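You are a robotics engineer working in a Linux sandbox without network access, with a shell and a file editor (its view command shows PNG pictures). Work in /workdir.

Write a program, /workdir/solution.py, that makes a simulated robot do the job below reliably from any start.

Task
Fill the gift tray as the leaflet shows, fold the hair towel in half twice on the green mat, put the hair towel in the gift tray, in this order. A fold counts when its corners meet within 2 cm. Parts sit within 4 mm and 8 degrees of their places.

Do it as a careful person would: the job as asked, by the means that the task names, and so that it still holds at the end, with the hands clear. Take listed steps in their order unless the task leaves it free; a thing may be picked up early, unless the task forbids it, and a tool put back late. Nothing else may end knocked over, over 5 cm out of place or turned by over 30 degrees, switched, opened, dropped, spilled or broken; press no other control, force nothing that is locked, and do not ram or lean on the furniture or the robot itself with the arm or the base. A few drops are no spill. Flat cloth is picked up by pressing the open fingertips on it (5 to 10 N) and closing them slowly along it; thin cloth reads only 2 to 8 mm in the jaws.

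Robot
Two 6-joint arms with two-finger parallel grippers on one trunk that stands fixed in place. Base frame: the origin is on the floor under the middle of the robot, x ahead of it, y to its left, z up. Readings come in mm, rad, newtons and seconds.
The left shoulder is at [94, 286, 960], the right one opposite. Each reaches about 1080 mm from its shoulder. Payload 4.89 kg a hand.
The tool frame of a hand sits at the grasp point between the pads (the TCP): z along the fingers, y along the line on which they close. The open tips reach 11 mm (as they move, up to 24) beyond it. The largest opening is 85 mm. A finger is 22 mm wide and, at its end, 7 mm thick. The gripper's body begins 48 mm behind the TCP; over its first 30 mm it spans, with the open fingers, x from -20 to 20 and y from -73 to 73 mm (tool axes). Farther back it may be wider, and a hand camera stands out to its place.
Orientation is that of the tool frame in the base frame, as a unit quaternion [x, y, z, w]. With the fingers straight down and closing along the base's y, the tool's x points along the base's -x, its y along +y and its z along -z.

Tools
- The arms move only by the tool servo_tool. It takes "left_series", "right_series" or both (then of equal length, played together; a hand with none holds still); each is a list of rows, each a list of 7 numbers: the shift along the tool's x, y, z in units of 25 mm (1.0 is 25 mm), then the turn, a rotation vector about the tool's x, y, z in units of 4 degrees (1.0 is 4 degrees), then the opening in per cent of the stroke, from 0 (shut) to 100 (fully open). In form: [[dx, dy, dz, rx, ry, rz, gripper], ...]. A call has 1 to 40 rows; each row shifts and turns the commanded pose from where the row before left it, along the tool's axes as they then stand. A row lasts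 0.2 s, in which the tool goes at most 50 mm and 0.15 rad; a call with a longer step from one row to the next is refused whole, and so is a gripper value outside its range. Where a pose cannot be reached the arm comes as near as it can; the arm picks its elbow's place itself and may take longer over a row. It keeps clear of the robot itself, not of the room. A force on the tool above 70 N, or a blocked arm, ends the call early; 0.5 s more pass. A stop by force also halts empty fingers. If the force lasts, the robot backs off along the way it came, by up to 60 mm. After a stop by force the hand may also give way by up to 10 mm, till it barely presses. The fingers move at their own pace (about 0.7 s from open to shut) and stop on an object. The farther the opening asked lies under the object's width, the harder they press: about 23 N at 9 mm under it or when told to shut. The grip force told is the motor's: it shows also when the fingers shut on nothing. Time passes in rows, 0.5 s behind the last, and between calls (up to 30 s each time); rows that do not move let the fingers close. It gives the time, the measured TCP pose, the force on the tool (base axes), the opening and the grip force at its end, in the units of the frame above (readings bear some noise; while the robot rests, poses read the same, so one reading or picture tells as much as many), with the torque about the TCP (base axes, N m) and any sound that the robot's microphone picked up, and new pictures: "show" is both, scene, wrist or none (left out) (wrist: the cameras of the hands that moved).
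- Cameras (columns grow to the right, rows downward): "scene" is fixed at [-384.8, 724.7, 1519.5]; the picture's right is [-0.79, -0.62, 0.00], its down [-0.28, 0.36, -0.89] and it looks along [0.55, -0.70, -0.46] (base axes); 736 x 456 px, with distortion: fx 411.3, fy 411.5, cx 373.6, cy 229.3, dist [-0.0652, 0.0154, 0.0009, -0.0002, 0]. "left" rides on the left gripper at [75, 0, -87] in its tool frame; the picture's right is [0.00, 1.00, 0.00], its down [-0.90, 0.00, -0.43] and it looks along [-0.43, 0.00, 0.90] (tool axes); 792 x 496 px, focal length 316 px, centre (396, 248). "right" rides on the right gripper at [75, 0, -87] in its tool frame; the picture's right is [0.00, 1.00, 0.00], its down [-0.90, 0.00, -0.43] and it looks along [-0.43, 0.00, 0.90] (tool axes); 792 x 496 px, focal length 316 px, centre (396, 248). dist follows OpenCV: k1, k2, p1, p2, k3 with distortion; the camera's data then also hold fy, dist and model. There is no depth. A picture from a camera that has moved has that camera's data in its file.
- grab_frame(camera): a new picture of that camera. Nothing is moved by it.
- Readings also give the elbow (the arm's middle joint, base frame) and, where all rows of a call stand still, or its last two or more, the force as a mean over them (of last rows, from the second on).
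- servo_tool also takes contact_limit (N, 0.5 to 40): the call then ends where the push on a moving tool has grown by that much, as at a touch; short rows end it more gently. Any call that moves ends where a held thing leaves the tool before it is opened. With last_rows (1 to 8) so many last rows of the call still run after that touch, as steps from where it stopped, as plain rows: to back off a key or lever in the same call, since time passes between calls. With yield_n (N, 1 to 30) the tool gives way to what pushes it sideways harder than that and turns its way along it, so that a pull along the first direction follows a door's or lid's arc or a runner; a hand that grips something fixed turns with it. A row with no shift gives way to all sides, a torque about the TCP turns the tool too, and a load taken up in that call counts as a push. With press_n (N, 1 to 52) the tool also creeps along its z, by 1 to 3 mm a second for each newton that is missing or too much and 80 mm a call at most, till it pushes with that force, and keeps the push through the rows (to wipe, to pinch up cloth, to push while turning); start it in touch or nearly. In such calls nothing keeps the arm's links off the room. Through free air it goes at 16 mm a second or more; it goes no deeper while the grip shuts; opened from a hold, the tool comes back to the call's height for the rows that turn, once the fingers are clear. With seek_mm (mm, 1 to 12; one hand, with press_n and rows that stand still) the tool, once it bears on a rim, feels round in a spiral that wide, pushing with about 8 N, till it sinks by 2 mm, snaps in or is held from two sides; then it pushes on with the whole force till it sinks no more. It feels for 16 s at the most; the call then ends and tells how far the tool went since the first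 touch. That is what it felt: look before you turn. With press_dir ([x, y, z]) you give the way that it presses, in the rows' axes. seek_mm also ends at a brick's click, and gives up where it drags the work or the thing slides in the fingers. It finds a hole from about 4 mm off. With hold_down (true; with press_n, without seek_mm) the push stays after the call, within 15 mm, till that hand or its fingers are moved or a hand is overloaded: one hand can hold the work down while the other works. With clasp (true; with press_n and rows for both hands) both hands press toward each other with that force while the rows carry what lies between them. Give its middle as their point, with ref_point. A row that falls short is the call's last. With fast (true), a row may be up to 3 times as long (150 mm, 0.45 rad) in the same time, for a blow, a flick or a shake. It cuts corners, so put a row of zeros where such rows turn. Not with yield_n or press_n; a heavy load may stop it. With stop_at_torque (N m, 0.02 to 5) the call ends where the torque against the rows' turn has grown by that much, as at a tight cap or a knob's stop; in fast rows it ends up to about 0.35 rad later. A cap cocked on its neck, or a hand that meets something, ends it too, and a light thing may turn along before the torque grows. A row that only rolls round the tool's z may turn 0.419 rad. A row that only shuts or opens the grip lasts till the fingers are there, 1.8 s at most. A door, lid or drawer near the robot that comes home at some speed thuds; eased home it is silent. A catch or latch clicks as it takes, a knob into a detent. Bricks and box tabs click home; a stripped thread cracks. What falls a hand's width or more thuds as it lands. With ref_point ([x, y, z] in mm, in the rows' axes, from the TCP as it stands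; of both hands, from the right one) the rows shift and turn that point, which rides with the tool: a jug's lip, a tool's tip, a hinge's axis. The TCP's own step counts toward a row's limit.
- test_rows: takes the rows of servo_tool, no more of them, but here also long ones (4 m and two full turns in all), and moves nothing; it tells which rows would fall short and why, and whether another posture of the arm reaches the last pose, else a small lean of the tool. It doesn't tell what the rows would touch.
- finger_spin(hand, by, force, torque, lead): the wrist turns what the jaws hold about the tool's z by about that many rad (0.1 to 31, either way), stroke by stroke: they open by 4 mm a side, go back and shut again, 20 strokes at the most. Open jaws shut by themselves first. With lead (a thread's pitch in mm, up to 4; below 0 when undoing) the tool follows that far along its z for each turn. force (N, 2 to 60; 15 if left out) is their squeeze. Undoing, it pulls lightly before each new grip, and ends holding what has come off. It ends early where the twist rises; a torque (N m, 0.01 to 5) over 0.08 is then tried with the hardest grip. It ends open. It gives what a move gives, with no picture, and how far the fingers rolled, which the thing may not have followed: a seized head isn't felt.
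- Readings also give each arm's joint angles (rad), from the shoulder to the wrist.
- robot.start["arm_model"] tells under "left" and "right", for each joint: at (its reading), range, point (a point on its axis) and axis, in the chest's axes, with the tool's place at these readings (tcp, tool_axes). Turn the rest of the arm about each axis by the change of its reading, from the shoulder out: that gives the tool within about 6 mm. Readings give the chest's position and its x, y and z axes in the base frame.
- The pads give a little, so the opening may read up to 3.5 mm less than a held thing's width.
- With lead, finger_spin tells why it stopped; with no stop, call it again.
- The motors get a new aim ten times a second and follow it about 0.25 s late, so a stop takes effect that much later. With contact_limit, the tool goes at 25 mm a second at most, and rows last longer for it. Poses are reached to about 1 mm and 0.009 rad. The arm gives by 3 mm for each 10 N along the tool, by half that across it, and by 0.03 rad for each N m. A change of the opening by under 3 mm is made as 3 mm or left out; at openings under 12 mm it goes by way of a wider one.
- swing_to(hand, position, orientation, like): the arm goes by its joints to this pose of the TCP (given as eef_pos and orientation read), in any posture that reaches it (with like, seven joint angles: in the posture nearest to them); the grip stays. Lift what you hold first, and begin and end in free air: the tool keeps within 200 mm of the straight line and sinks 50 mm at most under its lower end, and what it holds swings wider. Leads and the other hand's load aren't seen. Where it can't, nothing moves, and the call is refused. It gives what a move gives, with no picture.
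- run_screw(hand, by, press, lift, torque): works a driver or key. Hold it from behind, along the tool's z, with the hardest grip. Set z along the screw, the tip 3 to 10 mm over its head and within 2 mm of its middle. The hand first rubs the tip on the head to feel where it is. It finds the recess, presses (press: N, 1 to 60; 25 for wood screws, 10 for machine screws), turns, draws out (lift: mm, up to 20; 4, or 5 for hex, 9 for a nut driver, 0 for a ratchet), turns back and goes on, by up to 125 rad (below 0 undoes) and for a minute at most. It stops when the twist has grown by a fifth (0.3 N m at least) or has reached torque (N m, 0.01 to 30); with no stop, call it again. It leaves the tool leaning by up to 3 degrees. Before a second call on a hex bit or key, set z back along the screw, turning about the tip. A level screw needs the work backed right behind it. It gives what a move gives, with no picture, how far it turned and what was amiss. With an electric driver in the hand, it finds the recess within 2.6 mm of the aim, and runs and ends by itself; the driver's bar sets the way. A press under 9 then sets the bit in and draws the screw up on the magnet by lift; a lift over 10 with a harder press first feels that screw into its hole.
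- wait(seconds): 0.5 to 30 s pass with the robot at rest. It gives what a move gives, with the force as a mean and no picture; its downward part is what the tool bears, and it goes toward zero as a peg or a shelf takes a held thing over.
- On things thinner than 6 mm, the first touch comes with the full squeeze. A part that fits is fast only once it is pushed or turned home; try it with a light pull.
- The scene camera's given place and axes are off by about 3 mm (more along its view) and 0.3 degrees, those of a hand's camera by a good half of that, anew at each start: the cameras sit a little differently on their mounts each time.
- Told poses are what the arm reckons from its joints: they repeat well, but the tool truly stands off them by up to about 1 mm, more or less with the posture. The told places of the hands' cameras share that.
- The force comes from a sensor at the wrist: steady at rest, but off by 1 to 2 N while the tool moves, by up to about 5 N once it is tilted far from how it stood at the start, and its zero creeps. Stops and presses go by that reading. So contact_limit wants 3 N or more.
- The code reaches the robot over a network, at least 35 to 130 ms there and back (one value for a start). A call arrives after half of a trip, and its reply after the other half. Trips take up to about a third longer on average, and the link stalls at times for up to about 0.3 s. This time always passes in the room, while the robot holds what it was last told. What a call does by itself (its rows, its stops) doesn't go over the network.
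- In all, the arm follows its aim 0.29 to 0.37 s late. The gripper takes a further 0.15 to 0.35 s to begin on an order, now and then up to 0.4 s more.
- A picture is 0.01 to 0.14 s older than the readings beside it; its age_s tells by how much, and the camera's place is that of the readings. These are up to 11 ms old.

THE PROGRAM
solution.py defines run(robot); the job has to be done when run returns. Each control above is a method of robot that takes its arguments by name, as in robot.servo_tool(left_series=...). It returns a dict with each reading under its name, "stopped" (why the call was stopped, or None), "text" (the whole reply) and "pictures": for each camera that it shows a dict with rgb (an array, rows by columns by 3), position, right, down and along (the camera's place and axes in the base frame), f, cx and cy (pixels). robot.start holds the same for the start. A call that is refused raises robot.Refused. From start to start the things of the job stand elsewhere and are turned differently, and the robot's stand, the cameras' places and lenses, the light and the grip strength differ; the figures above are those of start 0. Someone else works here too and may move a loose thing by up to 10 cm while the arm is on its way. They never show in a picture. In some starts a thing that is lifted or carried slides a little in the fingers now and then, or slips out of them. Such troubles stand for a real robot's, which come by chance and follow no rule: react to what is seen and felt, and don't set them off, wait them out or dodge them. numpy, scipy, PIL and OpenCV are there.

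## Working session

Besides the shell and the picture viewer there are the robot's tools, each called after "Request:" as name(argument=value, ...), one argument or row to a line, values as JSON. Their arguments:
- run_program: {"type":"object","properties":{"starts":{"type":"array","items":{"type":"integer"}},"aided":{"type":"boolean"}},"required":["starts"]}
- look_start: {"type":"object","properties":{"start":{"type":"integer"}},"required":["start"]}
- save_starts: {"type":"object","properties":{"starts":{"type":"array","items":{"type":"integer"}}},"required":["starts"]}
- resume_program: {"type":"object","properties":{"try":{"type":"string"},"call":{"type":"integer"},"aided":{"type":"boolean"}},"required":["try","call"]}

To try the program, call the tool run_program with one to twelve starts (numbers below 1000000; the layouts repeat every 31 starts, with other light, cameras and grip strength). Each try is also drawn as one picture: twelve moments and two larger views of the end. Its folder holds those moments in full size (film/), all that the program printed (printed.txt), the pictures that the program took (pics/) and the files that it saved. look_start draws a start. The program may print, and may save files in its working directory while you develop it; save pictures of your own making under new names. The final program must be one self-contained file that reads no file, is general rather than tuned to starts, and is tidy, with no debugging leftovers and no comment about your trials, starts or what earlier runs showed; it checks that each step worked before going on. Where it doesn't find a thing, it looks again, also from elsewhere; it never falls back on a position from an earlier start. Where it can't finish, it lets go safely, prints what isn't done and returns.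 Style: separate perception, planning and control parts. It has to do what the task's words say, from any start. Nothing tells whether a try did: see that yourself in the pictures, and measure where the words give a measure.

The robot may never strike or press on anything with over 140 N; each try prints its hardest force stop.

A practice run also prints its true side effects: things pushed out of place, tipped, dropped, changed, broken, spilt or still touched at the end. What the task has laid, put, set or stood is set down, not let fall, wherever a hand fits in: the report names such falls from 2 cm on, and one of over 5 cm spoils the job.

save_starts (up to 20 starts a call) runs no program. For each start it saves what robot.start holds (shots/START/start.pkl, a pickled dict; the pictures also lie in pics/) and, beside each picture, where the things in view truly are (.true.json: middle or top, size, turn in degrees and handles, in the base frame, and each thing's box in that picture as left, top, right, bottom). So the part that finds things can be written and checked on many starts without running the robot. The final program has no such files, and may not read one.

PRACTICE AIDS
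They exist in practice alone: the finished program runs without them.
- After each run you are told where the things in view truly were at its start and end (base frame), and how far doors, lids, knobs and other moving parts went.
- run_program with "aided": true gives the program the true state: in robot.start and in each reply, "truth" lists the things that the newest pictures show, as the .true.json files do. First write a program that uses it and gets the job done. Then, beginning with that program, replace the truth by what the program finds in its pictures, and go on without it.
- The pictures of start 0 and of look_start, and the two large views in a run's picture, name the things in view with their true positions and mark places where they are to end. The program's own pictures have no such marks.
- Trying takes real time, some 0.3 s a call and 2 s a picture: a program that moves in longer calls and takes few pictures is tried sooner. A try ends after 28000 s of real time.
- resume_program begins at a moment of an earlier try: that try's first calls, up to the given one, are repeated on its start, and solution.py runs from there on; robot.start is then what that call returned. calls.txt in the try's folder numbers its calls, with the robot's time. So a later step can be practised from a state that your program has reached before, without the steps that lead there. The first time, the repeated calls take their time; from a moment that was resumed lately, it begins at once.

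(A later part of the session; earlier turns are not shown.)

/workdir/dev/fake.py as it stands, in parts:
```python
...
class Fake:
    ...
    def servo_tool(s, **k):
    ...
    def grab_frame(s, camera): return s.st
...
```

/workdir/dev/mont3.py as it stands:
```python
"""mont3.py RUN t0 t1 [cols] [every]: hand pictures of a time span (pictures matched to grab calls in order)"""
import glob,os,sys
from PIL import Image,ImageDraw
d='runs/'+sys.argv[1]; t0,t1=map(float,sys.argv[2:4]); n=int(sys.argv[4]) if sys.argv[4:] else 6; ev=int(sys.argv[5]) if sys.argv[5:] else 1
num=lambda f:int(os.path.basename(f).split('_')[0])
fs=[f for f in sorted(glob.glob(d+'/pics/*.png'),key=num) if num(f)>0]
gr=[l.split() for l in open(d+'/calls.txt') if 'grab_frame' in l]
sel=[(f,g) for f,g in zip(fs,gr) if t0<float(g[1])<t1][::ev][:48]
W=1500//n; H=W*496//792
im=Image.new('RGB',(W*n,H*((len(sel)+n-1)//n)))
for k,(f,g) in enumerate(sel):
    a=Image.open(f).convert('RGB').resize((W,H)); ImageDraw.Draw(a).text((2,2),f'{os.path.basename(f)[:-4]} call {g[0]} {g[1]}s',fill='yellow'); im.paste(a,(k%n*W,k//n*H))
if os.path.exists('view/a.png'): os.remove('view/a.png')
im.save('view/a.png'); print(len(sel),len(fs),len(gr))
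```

View /workdir/view/a.png

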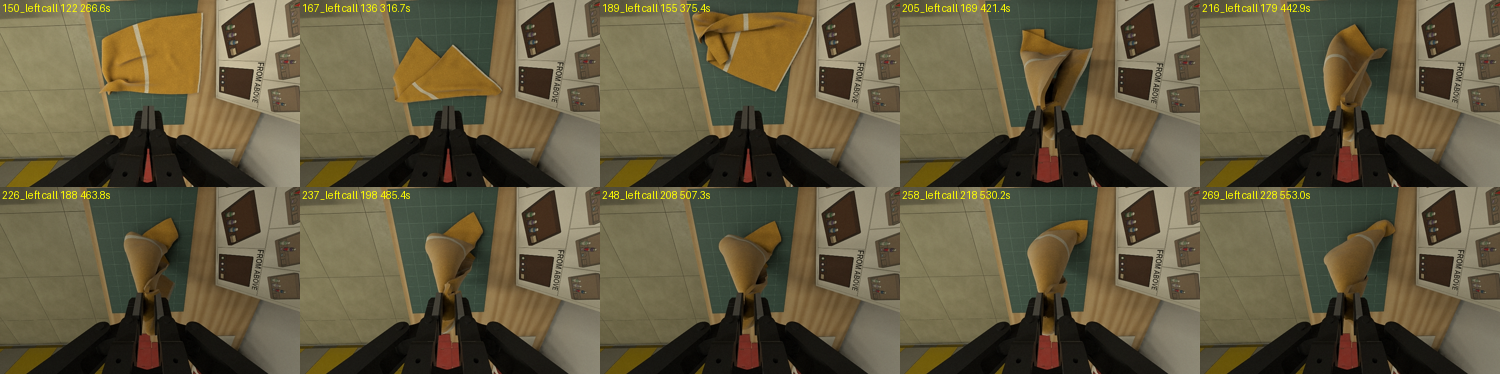

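```bash
cd /workdir && sed -n 1440,1530p solution.py; sed -n 1700,1745p solution.py; sed -n 1790,1828p solution.py
```

```text
                break

    def withdraw(self, hand):
        """Rise and, where there is a way, go to rest."""
        self.rise(hand)
        tracks = self.room.route(self.aim, {hand: self.room.rest(hand)})
        if tracks:
            self.play(tracks)

    def retire(self):
        """Open the fingers and take both hands well away from the work."""
        for hand in sorted(HANDS, key=lambda h: -self.aim[h].p[2]):
            with contextlib.suppress(Setback):
                self.set_jaws({hand: max(self.opening(hand) + 12, 35)})
                self.withdraw(hand)

    def look(self, target, height, yaws, hands=HANDS, slants=(0, 10, 20, 30, 40), lead=12.0, jaws=None):
        """A view of a point on the table, as straight from above as the arms allow."""
        choices = [{h: viewpoint(target, height, yaw, toward, slant * DEG, lead * DEG)}
                   for slant in slants for h in self.room.nearest(target, hands) for yaw in yaws
                   for toward in (heading(yaw), self.room.outward(h, target))]
        hand, = self.travel(choices, jaws)
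        return self.view(hand)

    def look_around(self, target, height):
        """Views of a point on the table that slant in from three sides."""
        sights = [(h, bearing(self.room.outward(h, target)) + yaw * DEG, lean * DEG)
                  for lean in (0, 15, 30) for h in self.room.nearest(target) for yaw in (0, 180, 45, -45)]
        for hand, yaw, lean in sights:
            sides = heading(yaw + np.array([120, 0, -120]) * DEG).T
            ways = np.tan(lean) * self.room.outward(hand, target) + 0.3 * sides
            poses = [viewpoint(target, height, yaw, unit(way), np.arctan(length(way)), 0.0) for way in ways]
            if self.room.allows_legs({hand: poses}):
                return [self.view(*self.travel([{hand: pose}], {hand: 0.0})) for pose in poses]
        return []

    def calibrate(self, hand, spot, height):
        """Find the camera's offset on its mount: it changes sides when the hand turns round under it."""
        ahead = bearing(spot - self.room.arms[hand].base[:2])
        views, axes = [], []
        for side in (1, -1):
            yaws = ahead + side * np.array([90, 70, 110]) * DEG
            views.append(self.look(spot, height, yaws, [hand], slants=[0], lead=0.0))
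            axes.append(self.pose(hand).R[:2, :2])
        shift = view_shift(*views, Frame(spot, ahead), 0.4 * height)
        if shift is not None:
            self.camera_error[hand][:2] += np.linalg.solve(axes[0] - axes[1], shift)

    def pinch(self, hand, lean):
        """Press the open fingers on the cloth and shut them, the one toward `lean` staying put; True if they hold."""
        start, opening = self.aim[hand], self.jaws[hand]
        jaws = np.r_[np.linspace(opening, 0, 11)[1:], 0, 0]
        shut = opening - np.maximum(np.r_[opening, jaws[:-1]], 10)
        shut_fully = self.play({hand: [start.shifted(at(lean, 0.0) * gone / 2) for gone in shut]}, {hand: jaws},
                               press_n=7, press_dir=[float(v) for v in -start.R[2]])
        return shut_fully and self.holds_cloth(hand) and self.opening(hand) > 2.8

    def holds_cloth(self, hand):
        return self.jaws[hand] == 0 and 1.2 < self.opening(hand) < 19


# ================================================================= the job

class Bench:
    """Finds the mat and the tray, and keeps the room's record of them up to date."""

    def __init__(self, hands):
        self.hands, self.room = hands, hands.room

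    def survey(self):
        """Find the mat and the tray from high above, tilting the cameras further where they are not seen."""
        hands, views = self.hands, []
        for height, tilt in ((440, 12), (480, 30), (480, -10)):
            goals = {h: Pose(at(hands.aim[h].p, TABLE + height), tool_axes(0.0, tilt * DEG)) for h in HANDS}
            near = {h: goal.toward(self.room.rest(h).raised(goal.p[2]), 0.5) for h, goal in goals.items()}
            hands.travel([goals, near], jaws=dict.fromkeys(HANDS, 0.0))
            views += [hands.view(h) for h in HANDS]
            found = find_mat_and_tray(views)
            if found:
                self.room.mat, self.room.tray = found
                return
        raise Setback("the mat and the tray are not to be seen")

    def look_at_tray(self, turns=0):
        """A view of the tray's front row and the parts before it, which also brings the tray's frame up to date."""
        for attempt in range(3):
            tray = self.room.tray
            yaws = tray.yaw + np.roll([0, 180, 90, -90], -turns - attempt) * DEG
            view = self.hands.look(tray.point(WELL_ROW - 10, 0), 340, yaws)
            tray = fit_tray(view, tray, 18.0)
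            if tray:
        tray = fit_tray(hands.view(hand), self.room.tray)
        if tray is None or length(tray.point(WELL_ROW, part.seat) - seat.p[:2]) > 5:
            return False
        if early > part.rim - TRAY_FLOOR - 3:
            hands.play({hand: [hands.aim[hand]] * 2}, press_n=8, seek_mm=4)
        return hands.pose(hand).p[2] - seat.p[2] < part.slide

    def let_go(self):
        """Lower whatever is held till it stands, open the fingers and rise."""
        hands = self.hands
        for hand in HANDS:
            holding = hands.opening(hand) > hands.jaws[hand] + 5
            if holding and hands.force(hand)[2] < 2 and hands.aim[hand].p[2] > TABLE + 75:
                hands.feel(hand, hands.aim[hand].raised(TABLE + 35), 5)
            if hands.aim[hand].p[2] < SAFE:
                hands.set_jaws({hand: hands.opening(hand) + 12}, rows=2)
                hands.rise(hand)

    def search(self, part):
        """The pose of a part that may have fallen over or rolled away, or None."""
        hands, tray = self.hands, self.room.tray
        last = self.places[part] or self.seat(part)
        tried = self.other_bottles(part) if part.hue is None else []
        yaws = tray.yaw + np.array([0, 180, 90, -90]) * DEG
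        for u, v in ((-70, 0), (40, 0), (-130, -300), (-130, 300), (100, -300), (100, 300), (-130, -600)):
            try:
                view = hands.look(tray.point(u, v), 400, yaws, jaws=dict.fromkeys(HANDS, 0.0))
            except Setback:
                continue
            standing = find_part(view, part, last, (360, 560))
            for near in patches(view, part, last)[:4] + ([standing.o] if standing else []):
                if self.room.mat.local(near)[0] < LEAFLET_FOOT and all(length(near - xy) > 25 for xy in tried):
                    tried.append(near)
                    pose = find_fallen(hands.look_around(near, 280), part, near, self.floor(near))
                    if pose and sum(length(pose.p - grip.p) < 40 for grip in self.failed) < 4:
                        return pose
        return None

    def stand_up(self, part, anyway):
        """Bring a part to stand, in the empty bay unless it stands already; False if it is lost."""
        self.take_stock()
        for go in range(3):
            pose = self.search(part)
            if pose is None:
                return False
            self.places[part] = Frame(pose.p[:2], 0.0)
              3: ("In the tray", (1,), TRAY_FLOOR + 16, 12.8)}

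    def __init__(self, hands, bench):
        self.hands, self.bench, self.room = hands, bench, hands.room
        self.place = plan_place(self.room.mat)
        self.watcher = self.room.nearest(self.place.o)[0]
        self.expected, self.away = self.room.mat.o, self.place.u
        self.held, self.missed = [], []
        self.share = 0.0  # of the towel's face that showed before it was last spread
        self.stage = 0  # the number of folds made; 3 once the towel is in the tray
        self.rejected = 0  # how often folds were found untrue
        self.askew = 19.0  # degrees by which the pinch for the first fold is turned
        self.fruitless = 0  # grows with the steps that have led to no fold

    def finish(self):
        """Go on till the towel lies folded in the tray."""
        corners = self.room.mat.corners(np.array(MAT_SIZE) - 120)
        spot = min(corners, key=lambda xy: length(xy - self.room.arms[self.watcher].base[:2]))
        self.hands.calibrate(self.watcher, spot, self.LOOK_HEIGHT)
        for _ in range(self.STEPS):
            try:
                if self.step():
                    return
            except Setback as setback:
                print(f"Trying again: {setback}")
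                self.fruitless += 2
                self.lay_back()
        raise Setback("the towel did not come to lie folded in the tray")

    def step(self):
        """Do what the towel's present shape calls for; True once it lies neatly in the tray."""
        cloth = self.inspect()
        sheet = cloth.sheet(self.away)
        shapes = self.SHAPES[:self.stage + 1] if sheet else []
        folds = next((k for k, shape in enumerate(shapes) if sheet.measures(*shape)), None)
        if cloth.on_tray:
            self.bench.look_at_tray()
            in_bay = folds == 2 and self.room.tray.moved(BAY, 0).holds(sheet.corners, np.add(BAY_SIZE, 40)).all()
            if in_bay and self.is_neat(sheet, 3):
```

```bash
cd /workdir && grep -n "def lay_back" -A42 solution.py; grep -n "def play" -A48 solution.py; grep -n "def set_jaws" -A14 solution.py; sed -n 155,182p runs/072_start1026/calls.txt; python3 dev/mont3.py 072_start1026 700 1000 5 1; cat dev/cfg.py; cat dev/x2.py | head -60
```

```text
2064:    def lay_back(self):
2065-        """After a setback: trail what is still held on to the mat, let go and rise."""
2066-        hands = self.hands
2067-        for hand in sorted(HANDS, key=lambda h: (hands.holds_cloth(h), hands.aim[h].p[2])):
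2068-            with contextlib.suppress(Setback):
2069-                alone = hands.holds_cloth(hand) and not hands.holds_cloth(other_hand(hand))
2070-                if alone and hands.aim[hand].p[2] > TABLE + 70:
2071-                    way = plan_trailing(self.room, hand, hands.aim[hand], self.place)
2072-                    self.put_down(hand, way or [hands.aim[hand].raised(TABLE + 70)])
2073-            with contextlib.suppress(Setback):
2074-                hands.set_jaws({hand: max(hands.jaws[hand], 35)})
2075-                hands.withdraw(hand)
2076-
2077-
2078-def run(robot):
2079-    hands = Hands(robot, Room(robot.start))
2080-    bench = Bench(hands)
2081-    missing, stowed = PARTS, False
2082-    try:
2083-        bench.survey()
2084-        filler = Filler(hands, bench)
2085-        missing = filler.fill()
2086-        Folder(hands, bench).finish()
2087-        stowed = True
2088-        missing = filler.fill()
2089-    except Exception as trouble:  # whatever it is, the hands have to let go and the job has to be reported
2090-        print(f"Giving up: {trouble}")
2091-    hands.retire()
2092-    undone = [f"the {part.name} is not in its place" for part in missing]
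2093-    if not stowed:
2094-        undone.append("the towel does not lie folded in the tray")
2095-    print("Not done: " + "; ".join(undone) if undone else "Done.")
1375:    def play(self, tracks, jaws=None, **options):
1376-        """Run the tracks, with one opening or one for each row in `jaws`; False if they were stopped."""
1377-        if not self.room.allows_tracks(tracks, self.aim):
1378-            raise Setback("the arms cannot take that way")
1379-        count = len(next(iter(tracks.values())))
1380-        jaws = {h: np.broadcast_to((jaws or {}).get(h, self.jaws[h]), count) for h in tracks}
1381-        for first in range(0, count, 40):
1382-            part = slice(first, first + 40)
1383-            series = {h + "_series": self.rows(h, tracks[h][part], jaws[h][part]) for h in tracks}
1384-            try:
1385-                self.reply = self.robot.servo_tool(**series, **options)
1386-            except self.robot.Refused as refusal:
1387-                raise Setback(str(refusal)) from refusal
1388-            for hand in tracks:
1389-                aim, now = tracks[hand][part][-1], self.pose(hand)
1390-                if "press_n" in options:
1391-                    aim = now.shifted(-self.GIVE * options["press_n"] * UP)
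1392-                elif self.reply["stopped"] or length(aim.p - now.p) > 2.5 or aim.angle_to(now) > 0.02:
1393-                    aim = now
1394-                self.aim[hand], self.jaws[hand] = aim, float(jaws[hand][part][-1])
1395-            if self.reply["stopped"]:
1396-                return False
1397-        return True
1398-
1399-    def tracks(self, ways, speed, eased=False):
1400-        return make_tracks({h: [self.aim[h], *way] for h, way in ways.items()}, speed, eased)
1401-
1402-    def move(self, ways, speed=240.0, jaws=None, eased=False, **options):
1403-        """Go through each hand's waypoints; anything that stops the hands on the way is a setback."""
1404-        if not self.play(self.tracks(ways, speed, eased), jaws, **options):
1405-            raise Setback(self.reply["stopped"])
1406-
1407-    def feel(self, hand, goal, limit, speed=25.0):
1408-        """Go toward a pose till the hand meets something; True if it did."""
1409-        return not self.play(self.tracks({hand: [goal]}, speed), contact_limit=limit)
1410-
1411-    def set_jaws(self, openings, rows=1, rest=2):
1412-        """Change the openings over so many rows, with the hands at rest."""
1413-        jaws = {h: np.r_[np.linspace(self.jaws[h], v, rows + 1)[1:], [v] * rest] for h, v in openings.items()}
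1414-        return self.play({h: [self.aim[h]] * (rows + rest) for h in openings}, jaws)
1415-
1416-    def travel(self, choices, jaws=None):
1417-        """Go to the first of the given sets of goals that can be reached, with any other hand out of the way."""
1418-        room = self.room
1419-        rests = {h: room.rest(h) for h in HANDS}
1420-        idle = {h: rest for h, rest in rests.items() if length(self.aim[h].p - rest.p) > 5}
1421-        for goals in choices:
1422-            if not room.allows({**rests, **goals}, room.SPARE / 2):
1423-                continue
1411:    def set_jaws(self, openings, rows=1, rest=2):
1412-        """Change the openings over so many rows, with the hands at rest."""
1413-        jaws = {h: np.r_[np.linspace(self.jaws[h], v, rows + 1)[1:], [v] * rest] for h, v in openings.items()}
1414-        return self.play({h: [self.aim[h]] * (rows + rest) for h in openings}, jaws)
1415-
1416-    def travel(self, choices, jaws=None):
1417-        """Go to the first of the given sets of goals that can be reached, with any other hand out of the way."""
1418-        room = self.room
1419-        rests = {h: room.rest(h) for h in HANDS}
1420-        idle = {h: rest for h, rest in rests.items() if length(self.aim[h].p - rest.p) > 5}
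1421-        for goals in choices:
1422-            if not room.allows({**rests, **goals}, room.SPARE / 2):
1423-                continue
1424-            legs = [room.route(self.aim, {**idle, **goals})]
1425-            if None in legs:
155 375.4 s grab_frame
156 380.6 s servo_tool
157 383.6 s servo_tool
158 386.4 s servo_tool
159 392.8 s servo_tool
160 401.5 s servo_tool
161 403.7 s servo_tool
162 406.7 s servo_tool
163 408.5 s servo_tool
164 410.8 s servo_tool
165 413.2 s servo_tool
166 415.2 s servo_tool
167 418.5 s servo_tool
168 421.3 s servo_tool
169 421.4 s grab_frame
170 422.9 s servo_tool
171 423.9 s servo_tool
172 430.6 s servo_tool
173 432.4 s servo_tool
174 434.2 s servo_tool
175 435.6 s servo_tool
176 436.7 s servo_tool
177 440.1 s servo_tool
178 442.8 s servo_tool
179 442.9 s grab_frame
180 444.4 s servo_tool
181 445.4 s servo_tool
182 452.1 s servo_tool
14 133 133
FILL, TMAX = True, 1500
_run = run
def run(robot):
    if not FILL: Filler.fill = lambda s: setattr(s.room, 'filled', True) or []
    try: _run(robot)
    except TimeUp: print('TIME UP')
```

View /workdir/runs/072_start1026/pics/226_left.png

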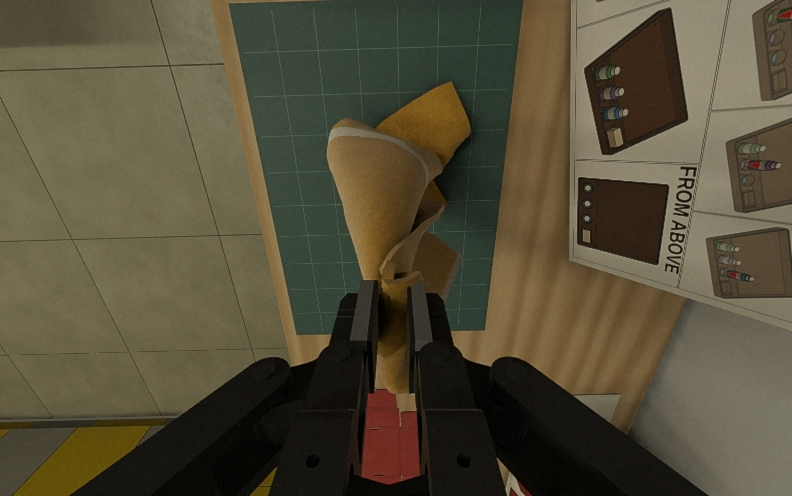

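```bash
cd /workdir && grep -n "def put_down" -A22 final_v8.py; cat > solution.py <<'E'
import numpy as np
from PIL import Image
def run(robot):
    def shot(name, r):
        p = robot.grab_frame(camera='left')['pictures']['left']
        Image.fromarray(p['rgb']).save(name + '.png')
        print(name, r['left_opening'], r['left_wrist_force'], r['left_eef_pos'])
    shot('p0', robot.start)
    for k, g in enumerate((35, 60, 100)):
        shot(f'p{k+1}', robot.servo_tool(left_series=[[0, 0, 0, 0, 0, 0, g]] * 8))
    shot('p4', robot.servo_tool(left_series=[[0, 0, 0, 0, 0, 0, 0]] * 8))
E
```

```text
2058:    def put_down(self, hand, way):
2059-        self.expected, self.away = self.place.o, self.place.u
2060-        self.hands.move({hand: way}, 150, eased=True)
2061-        self.hands.set_jaws({hand: 45})
2062-        self.hands.rise(hand)
2063-
2064-    def lay_back(self):
2065-        """After a setback: trail what is still held on to the mat, let go and rise."""
2066-        hands = self.hands
2067-        for hand in sorted(HANDS, key=lambda h: (hands.holds_cloth(h), hands.aim[h].p[2])):
2068-            with contextlib.suppress(Setback):
2069-                alone = hands.holds_cloth(hand) and not hands.holds_cloth(other_hand(hand))
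2070-                if alone and hands.aim[hand].p[2] > TABLE + 70:
2071-                    way = plan_trailing(self.room, hand, hands.aim[hand], self.place)
2072-                    self.put_down(hand, way or [hands.aim[hand].raised(TABLE + 70)])
2073-            with contextlib.suppress(Setback):
2074-                hands.set_jaws({hand: max(hands.jaws[hand], 35)})
2075-                hands.withdraw(hand)
2076-
2077-
2078-def run(robot):
2079-    hands = Hands(robot, Room(robot.start))
2080-    bench = Bench(hands)
```

Request:
resume_program(
  try="072_start1026",
  call=168,
)

```text
start 1026: the program ran to its end; ended at 435 s after 9 calls; force stops 0; side effects: wk towel is still touched; picture: runs/073_start1026/film.png
truly, at the start (base frame, mm): mini shampoo middle [336.0, 19.0, 782.0], turned -123.0 degrees; mini conditioner middle [392.0, 36.0, 782.0], turned -1.0 degrees; mini shower gel middle [477.0, 52.0, 782.0], turned 20.0 degrees; wrapped soap middle [572.0, 35.0, 760.0], turned -25.0 degrees; hair towel middle [873.0, 176.0, 766.0], its own corners [[882.0, 167.0, 745.0], [936.0, 310.0, 752.0], [815.0, 239.0, 781.0], [762.0, 43.0, 745.0]], 30% lying open; gift tray top [465.0, 264.0, 745.0], turned -90.0 degrees; gift leaflet middle [732.0, 515.0, 873.0], turned 11.0 degrees; gift tray middle [465.0, 230.0, 757.0], turned -90.0 degrees
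truly, at the end (base frame, mm): mini shampoo middle [365.0, 134.0, 787.0], turned -123.0 degrees; mini conditioner middle [424.0, 134.0, 787.0], turned -1.0 degrees; mini shower gel middle [481.0, 133.0, 787.0], turned 11.0 degrees; wrapped soap middle [553.0, 134.0, 765.0], turned -90.0 degrees; hair towel middle [791.0, 181.0, 874.0], its own corners [[823.0, 247.0, 859.0], [788.0, 191.0, 1060.0], [723.0, 279.0, 750.0], [695.0, 177.0, 745.0]], 18% lying open; green mat top [855.0, 175.0, 742.0], turned 0.0 degrees; gift tray top [464.0, 265.0, 745.0], turned -90.0 degrees; gift leaflet middle [732.0, 515.0, 873.0], turned 11.0 degrees
truly, parts that move: red mailer left inner wall turns from 90 (shut) to 0 (open) degrees: -0 at the start, -0 to -0 on the way, -0 at the end; red mailer left wall top turns from 90 (shut) to 0 (open) degrees: -0 at the start, -0 to -0 on the way, -0 at the end; red mailer left back ear turns from 90 (shut) to 0 (open) degrees: 0 at the start, 0 to 0 on the way, 0 at the end; red mailer left lid wing turns from 90 (shut) to 0 (open) degrees: 0 at the start, 0 to 0 on the way, 0 at the end; red mailer left outer wall turns from 90 (shut) to 0 (open) degrees: -0 at the start, -0 to -0 on the way, -0 at the end; red mailer left front ear turns from 90 (shut) to 0 (open) degrees: -0 at the start, -0 to -0 on the way, -0 at the end
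p0 11.1 [-1.1, 0.1, -1.3] [794.2, 189.0, 1098.6]
p1 30.5 [-0.3, -0.7, -1.2] [793.7, 190.3, 1099.1]
p2 51.3 [-0.4, -0.2, -1.5] [793.7, 190.3, 1099.1]
p3 85.3 [-0.8, -0.6, -1.4] [793.8, 190.3, 1098.9]
p4 11.1 [-0.5, -0.3, -0.3] [793.8, 190.4, 1099.2]
```

```bash
cd /workdir && python3 - <<'E'
from PIL import Image
import glob
fs=sorted(glob.glob('runs/073_start1026/**/p[0-4].png',recursive=True)); print(fs)
im=Image.new('RGB',(1584,992))
for k,f in enumerate(fs[:4]): im.paste(Image.open(f),(k%2*792,k//2*496))
im.save('view/c.png')
E
```

```text
['runs/073_start1026/p0.png', 'runs/073_start1026/p1.png', 'runs/073_start1026/p2.png', 'runs/073_start1026/p3.png', 'runs/073_start1026/p4.png']
```

View /workdir/view/c.png

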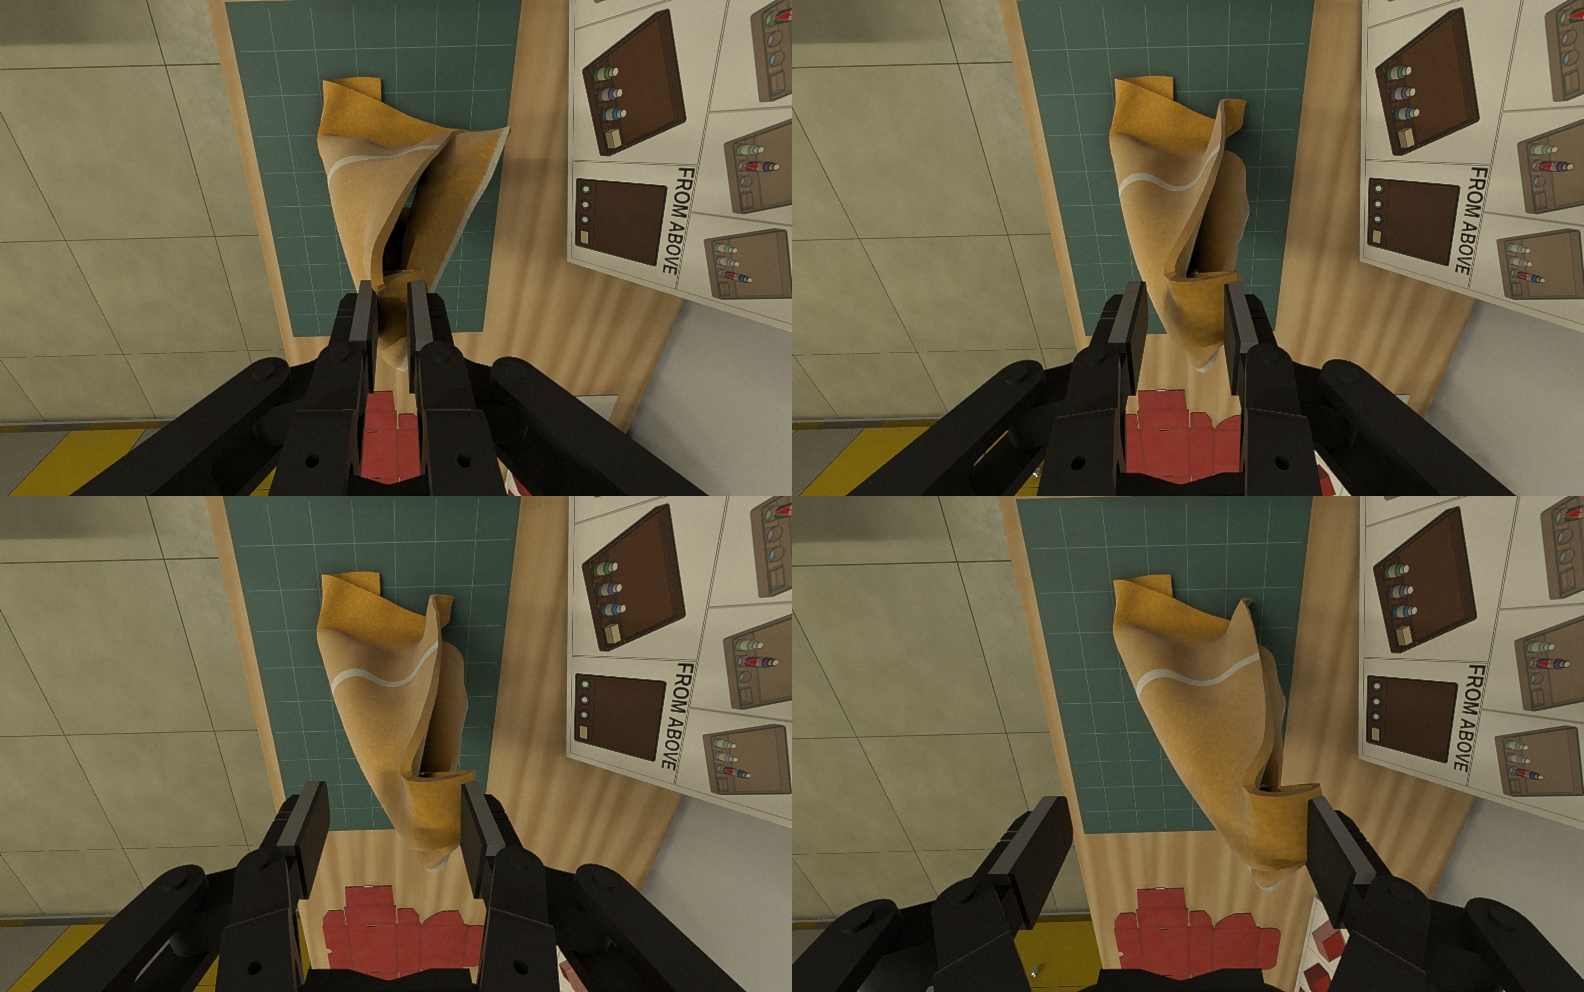

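```bash
cd /workdir && cp final_v8.py solution.py && cmp solution.py final_v8.py && python3 -c "import solution; print('imports', callable(solution.run))"; grep -n "^import\|^from" solution.py; python3 - <<'E'
from PIL import Image, ImageDraw
im=Image.new('RGB',(1600,1200))
for k,s in enumerate(range(1024,1036)):
    import glob,os
    fs=sorted(glob.glob(f'runs/072_start{s}/pics/*.png'),key=lambda f:int(os.path.basename(f).split('_')[0]))
    a=Image.open(fs[-1]).convert('RGB').resize((533,300)); ImageDraw.Draw(a).text((3,3),str(s),fill='yellow'); im.paste(a,(k%3*533,k//3*300))
im.save('view/d.png')
E
```

```text
imports True
10:import collections
11:import contextlib
12:import itertools
13:from dataclasses import dataclass
15:import cv2
16:import numpy as np
17:from scipy import ndimage, optimize
18:from scipy.spatial.transform import Rotation
```

View /workdir/view/d.png

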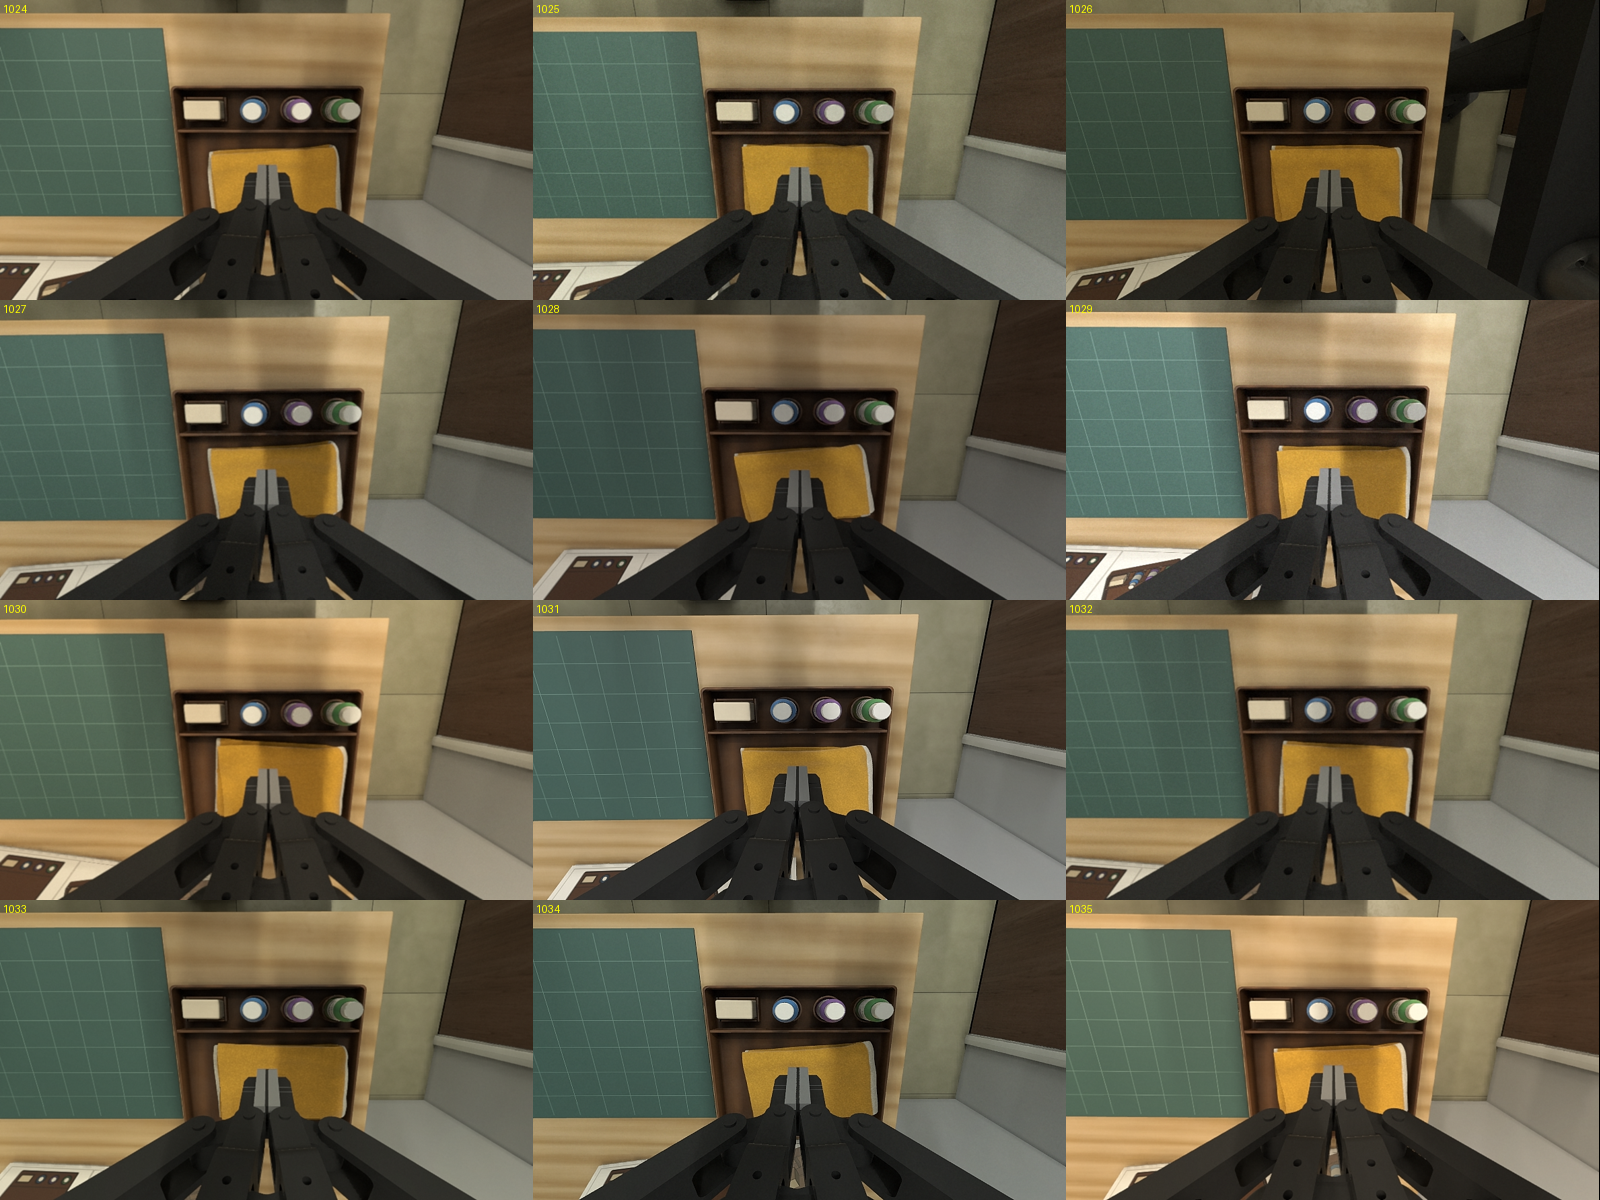

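```bash
cd /workdir && python3 dev/mont3.py 072_start1029 0 260 8 1 && cp view/a.png view/e.png && python3 dev/mont3.py 072_start1032 0 240 8 1 && python3 - <<'E'
from PIL import Image
a,b=Image.open('view/e.png'),Image.open('view/a.png')
im=Image.new('RGB',(a.width,a.height+b.height+20),'white'); im.paste(a,(0,0)); im.paste(b,(0,a.height+20)); im.save('view/f.png')
E
```

```text
35 47 47
34 46 46
```

View /workdir/view/f.png

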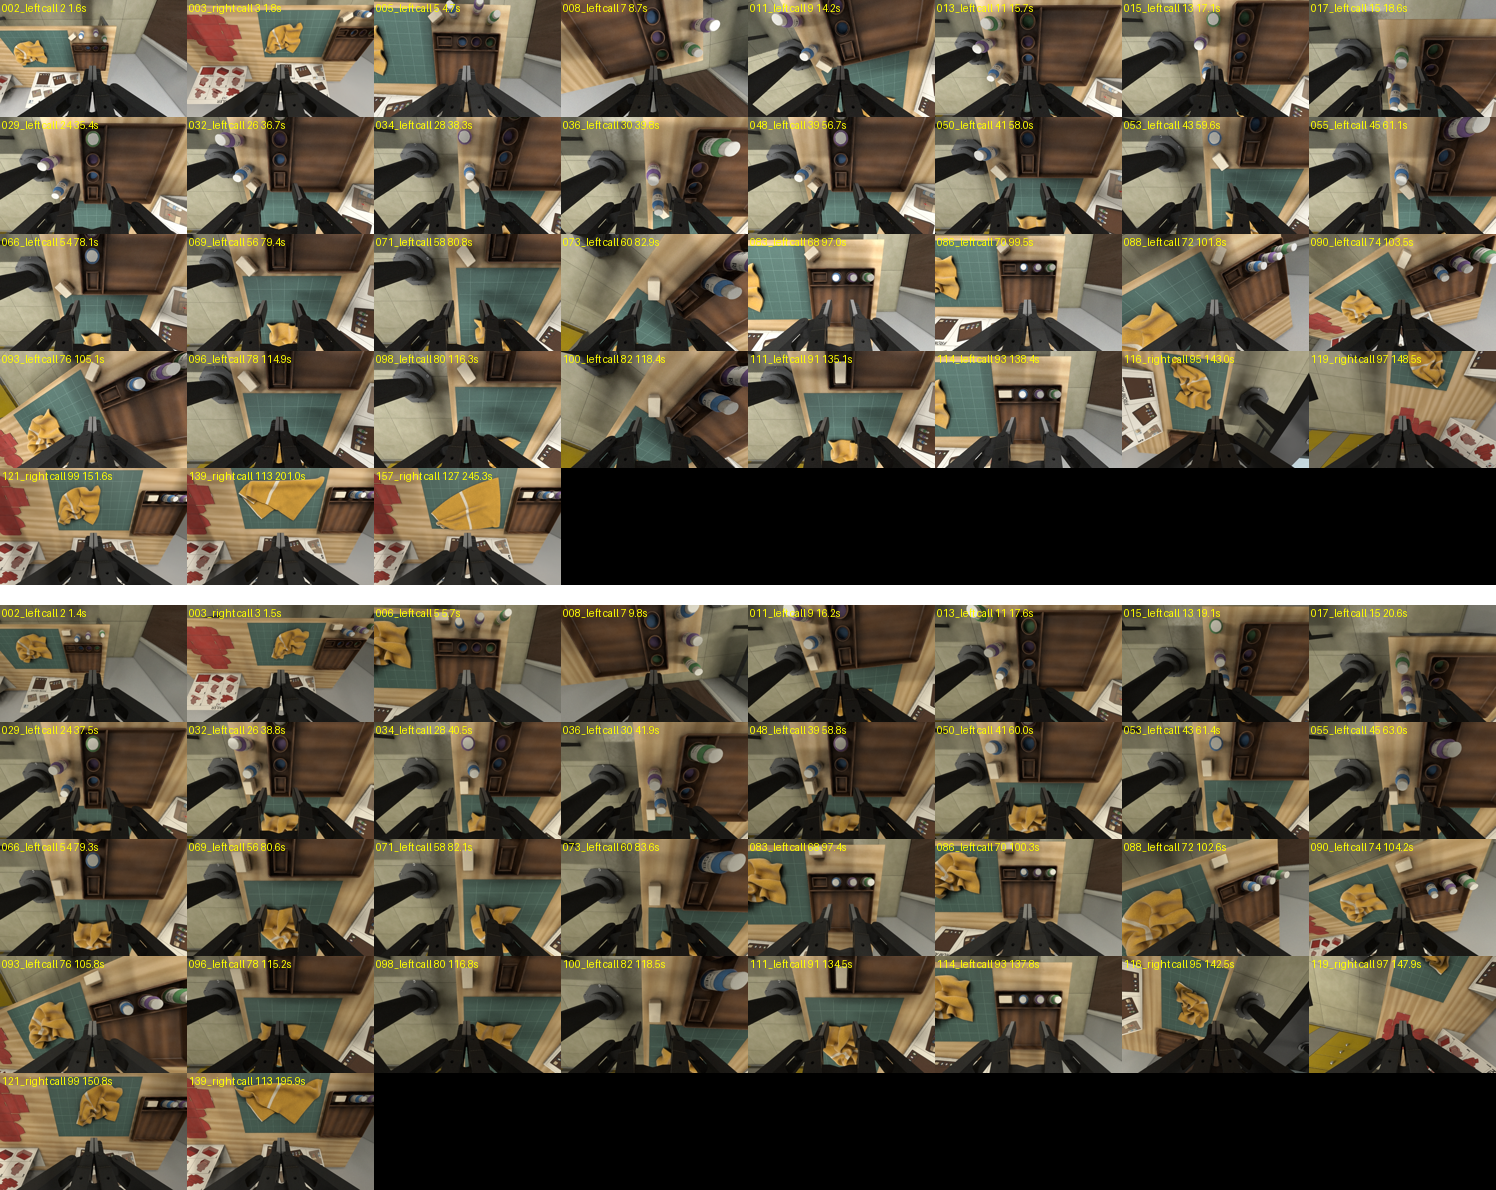

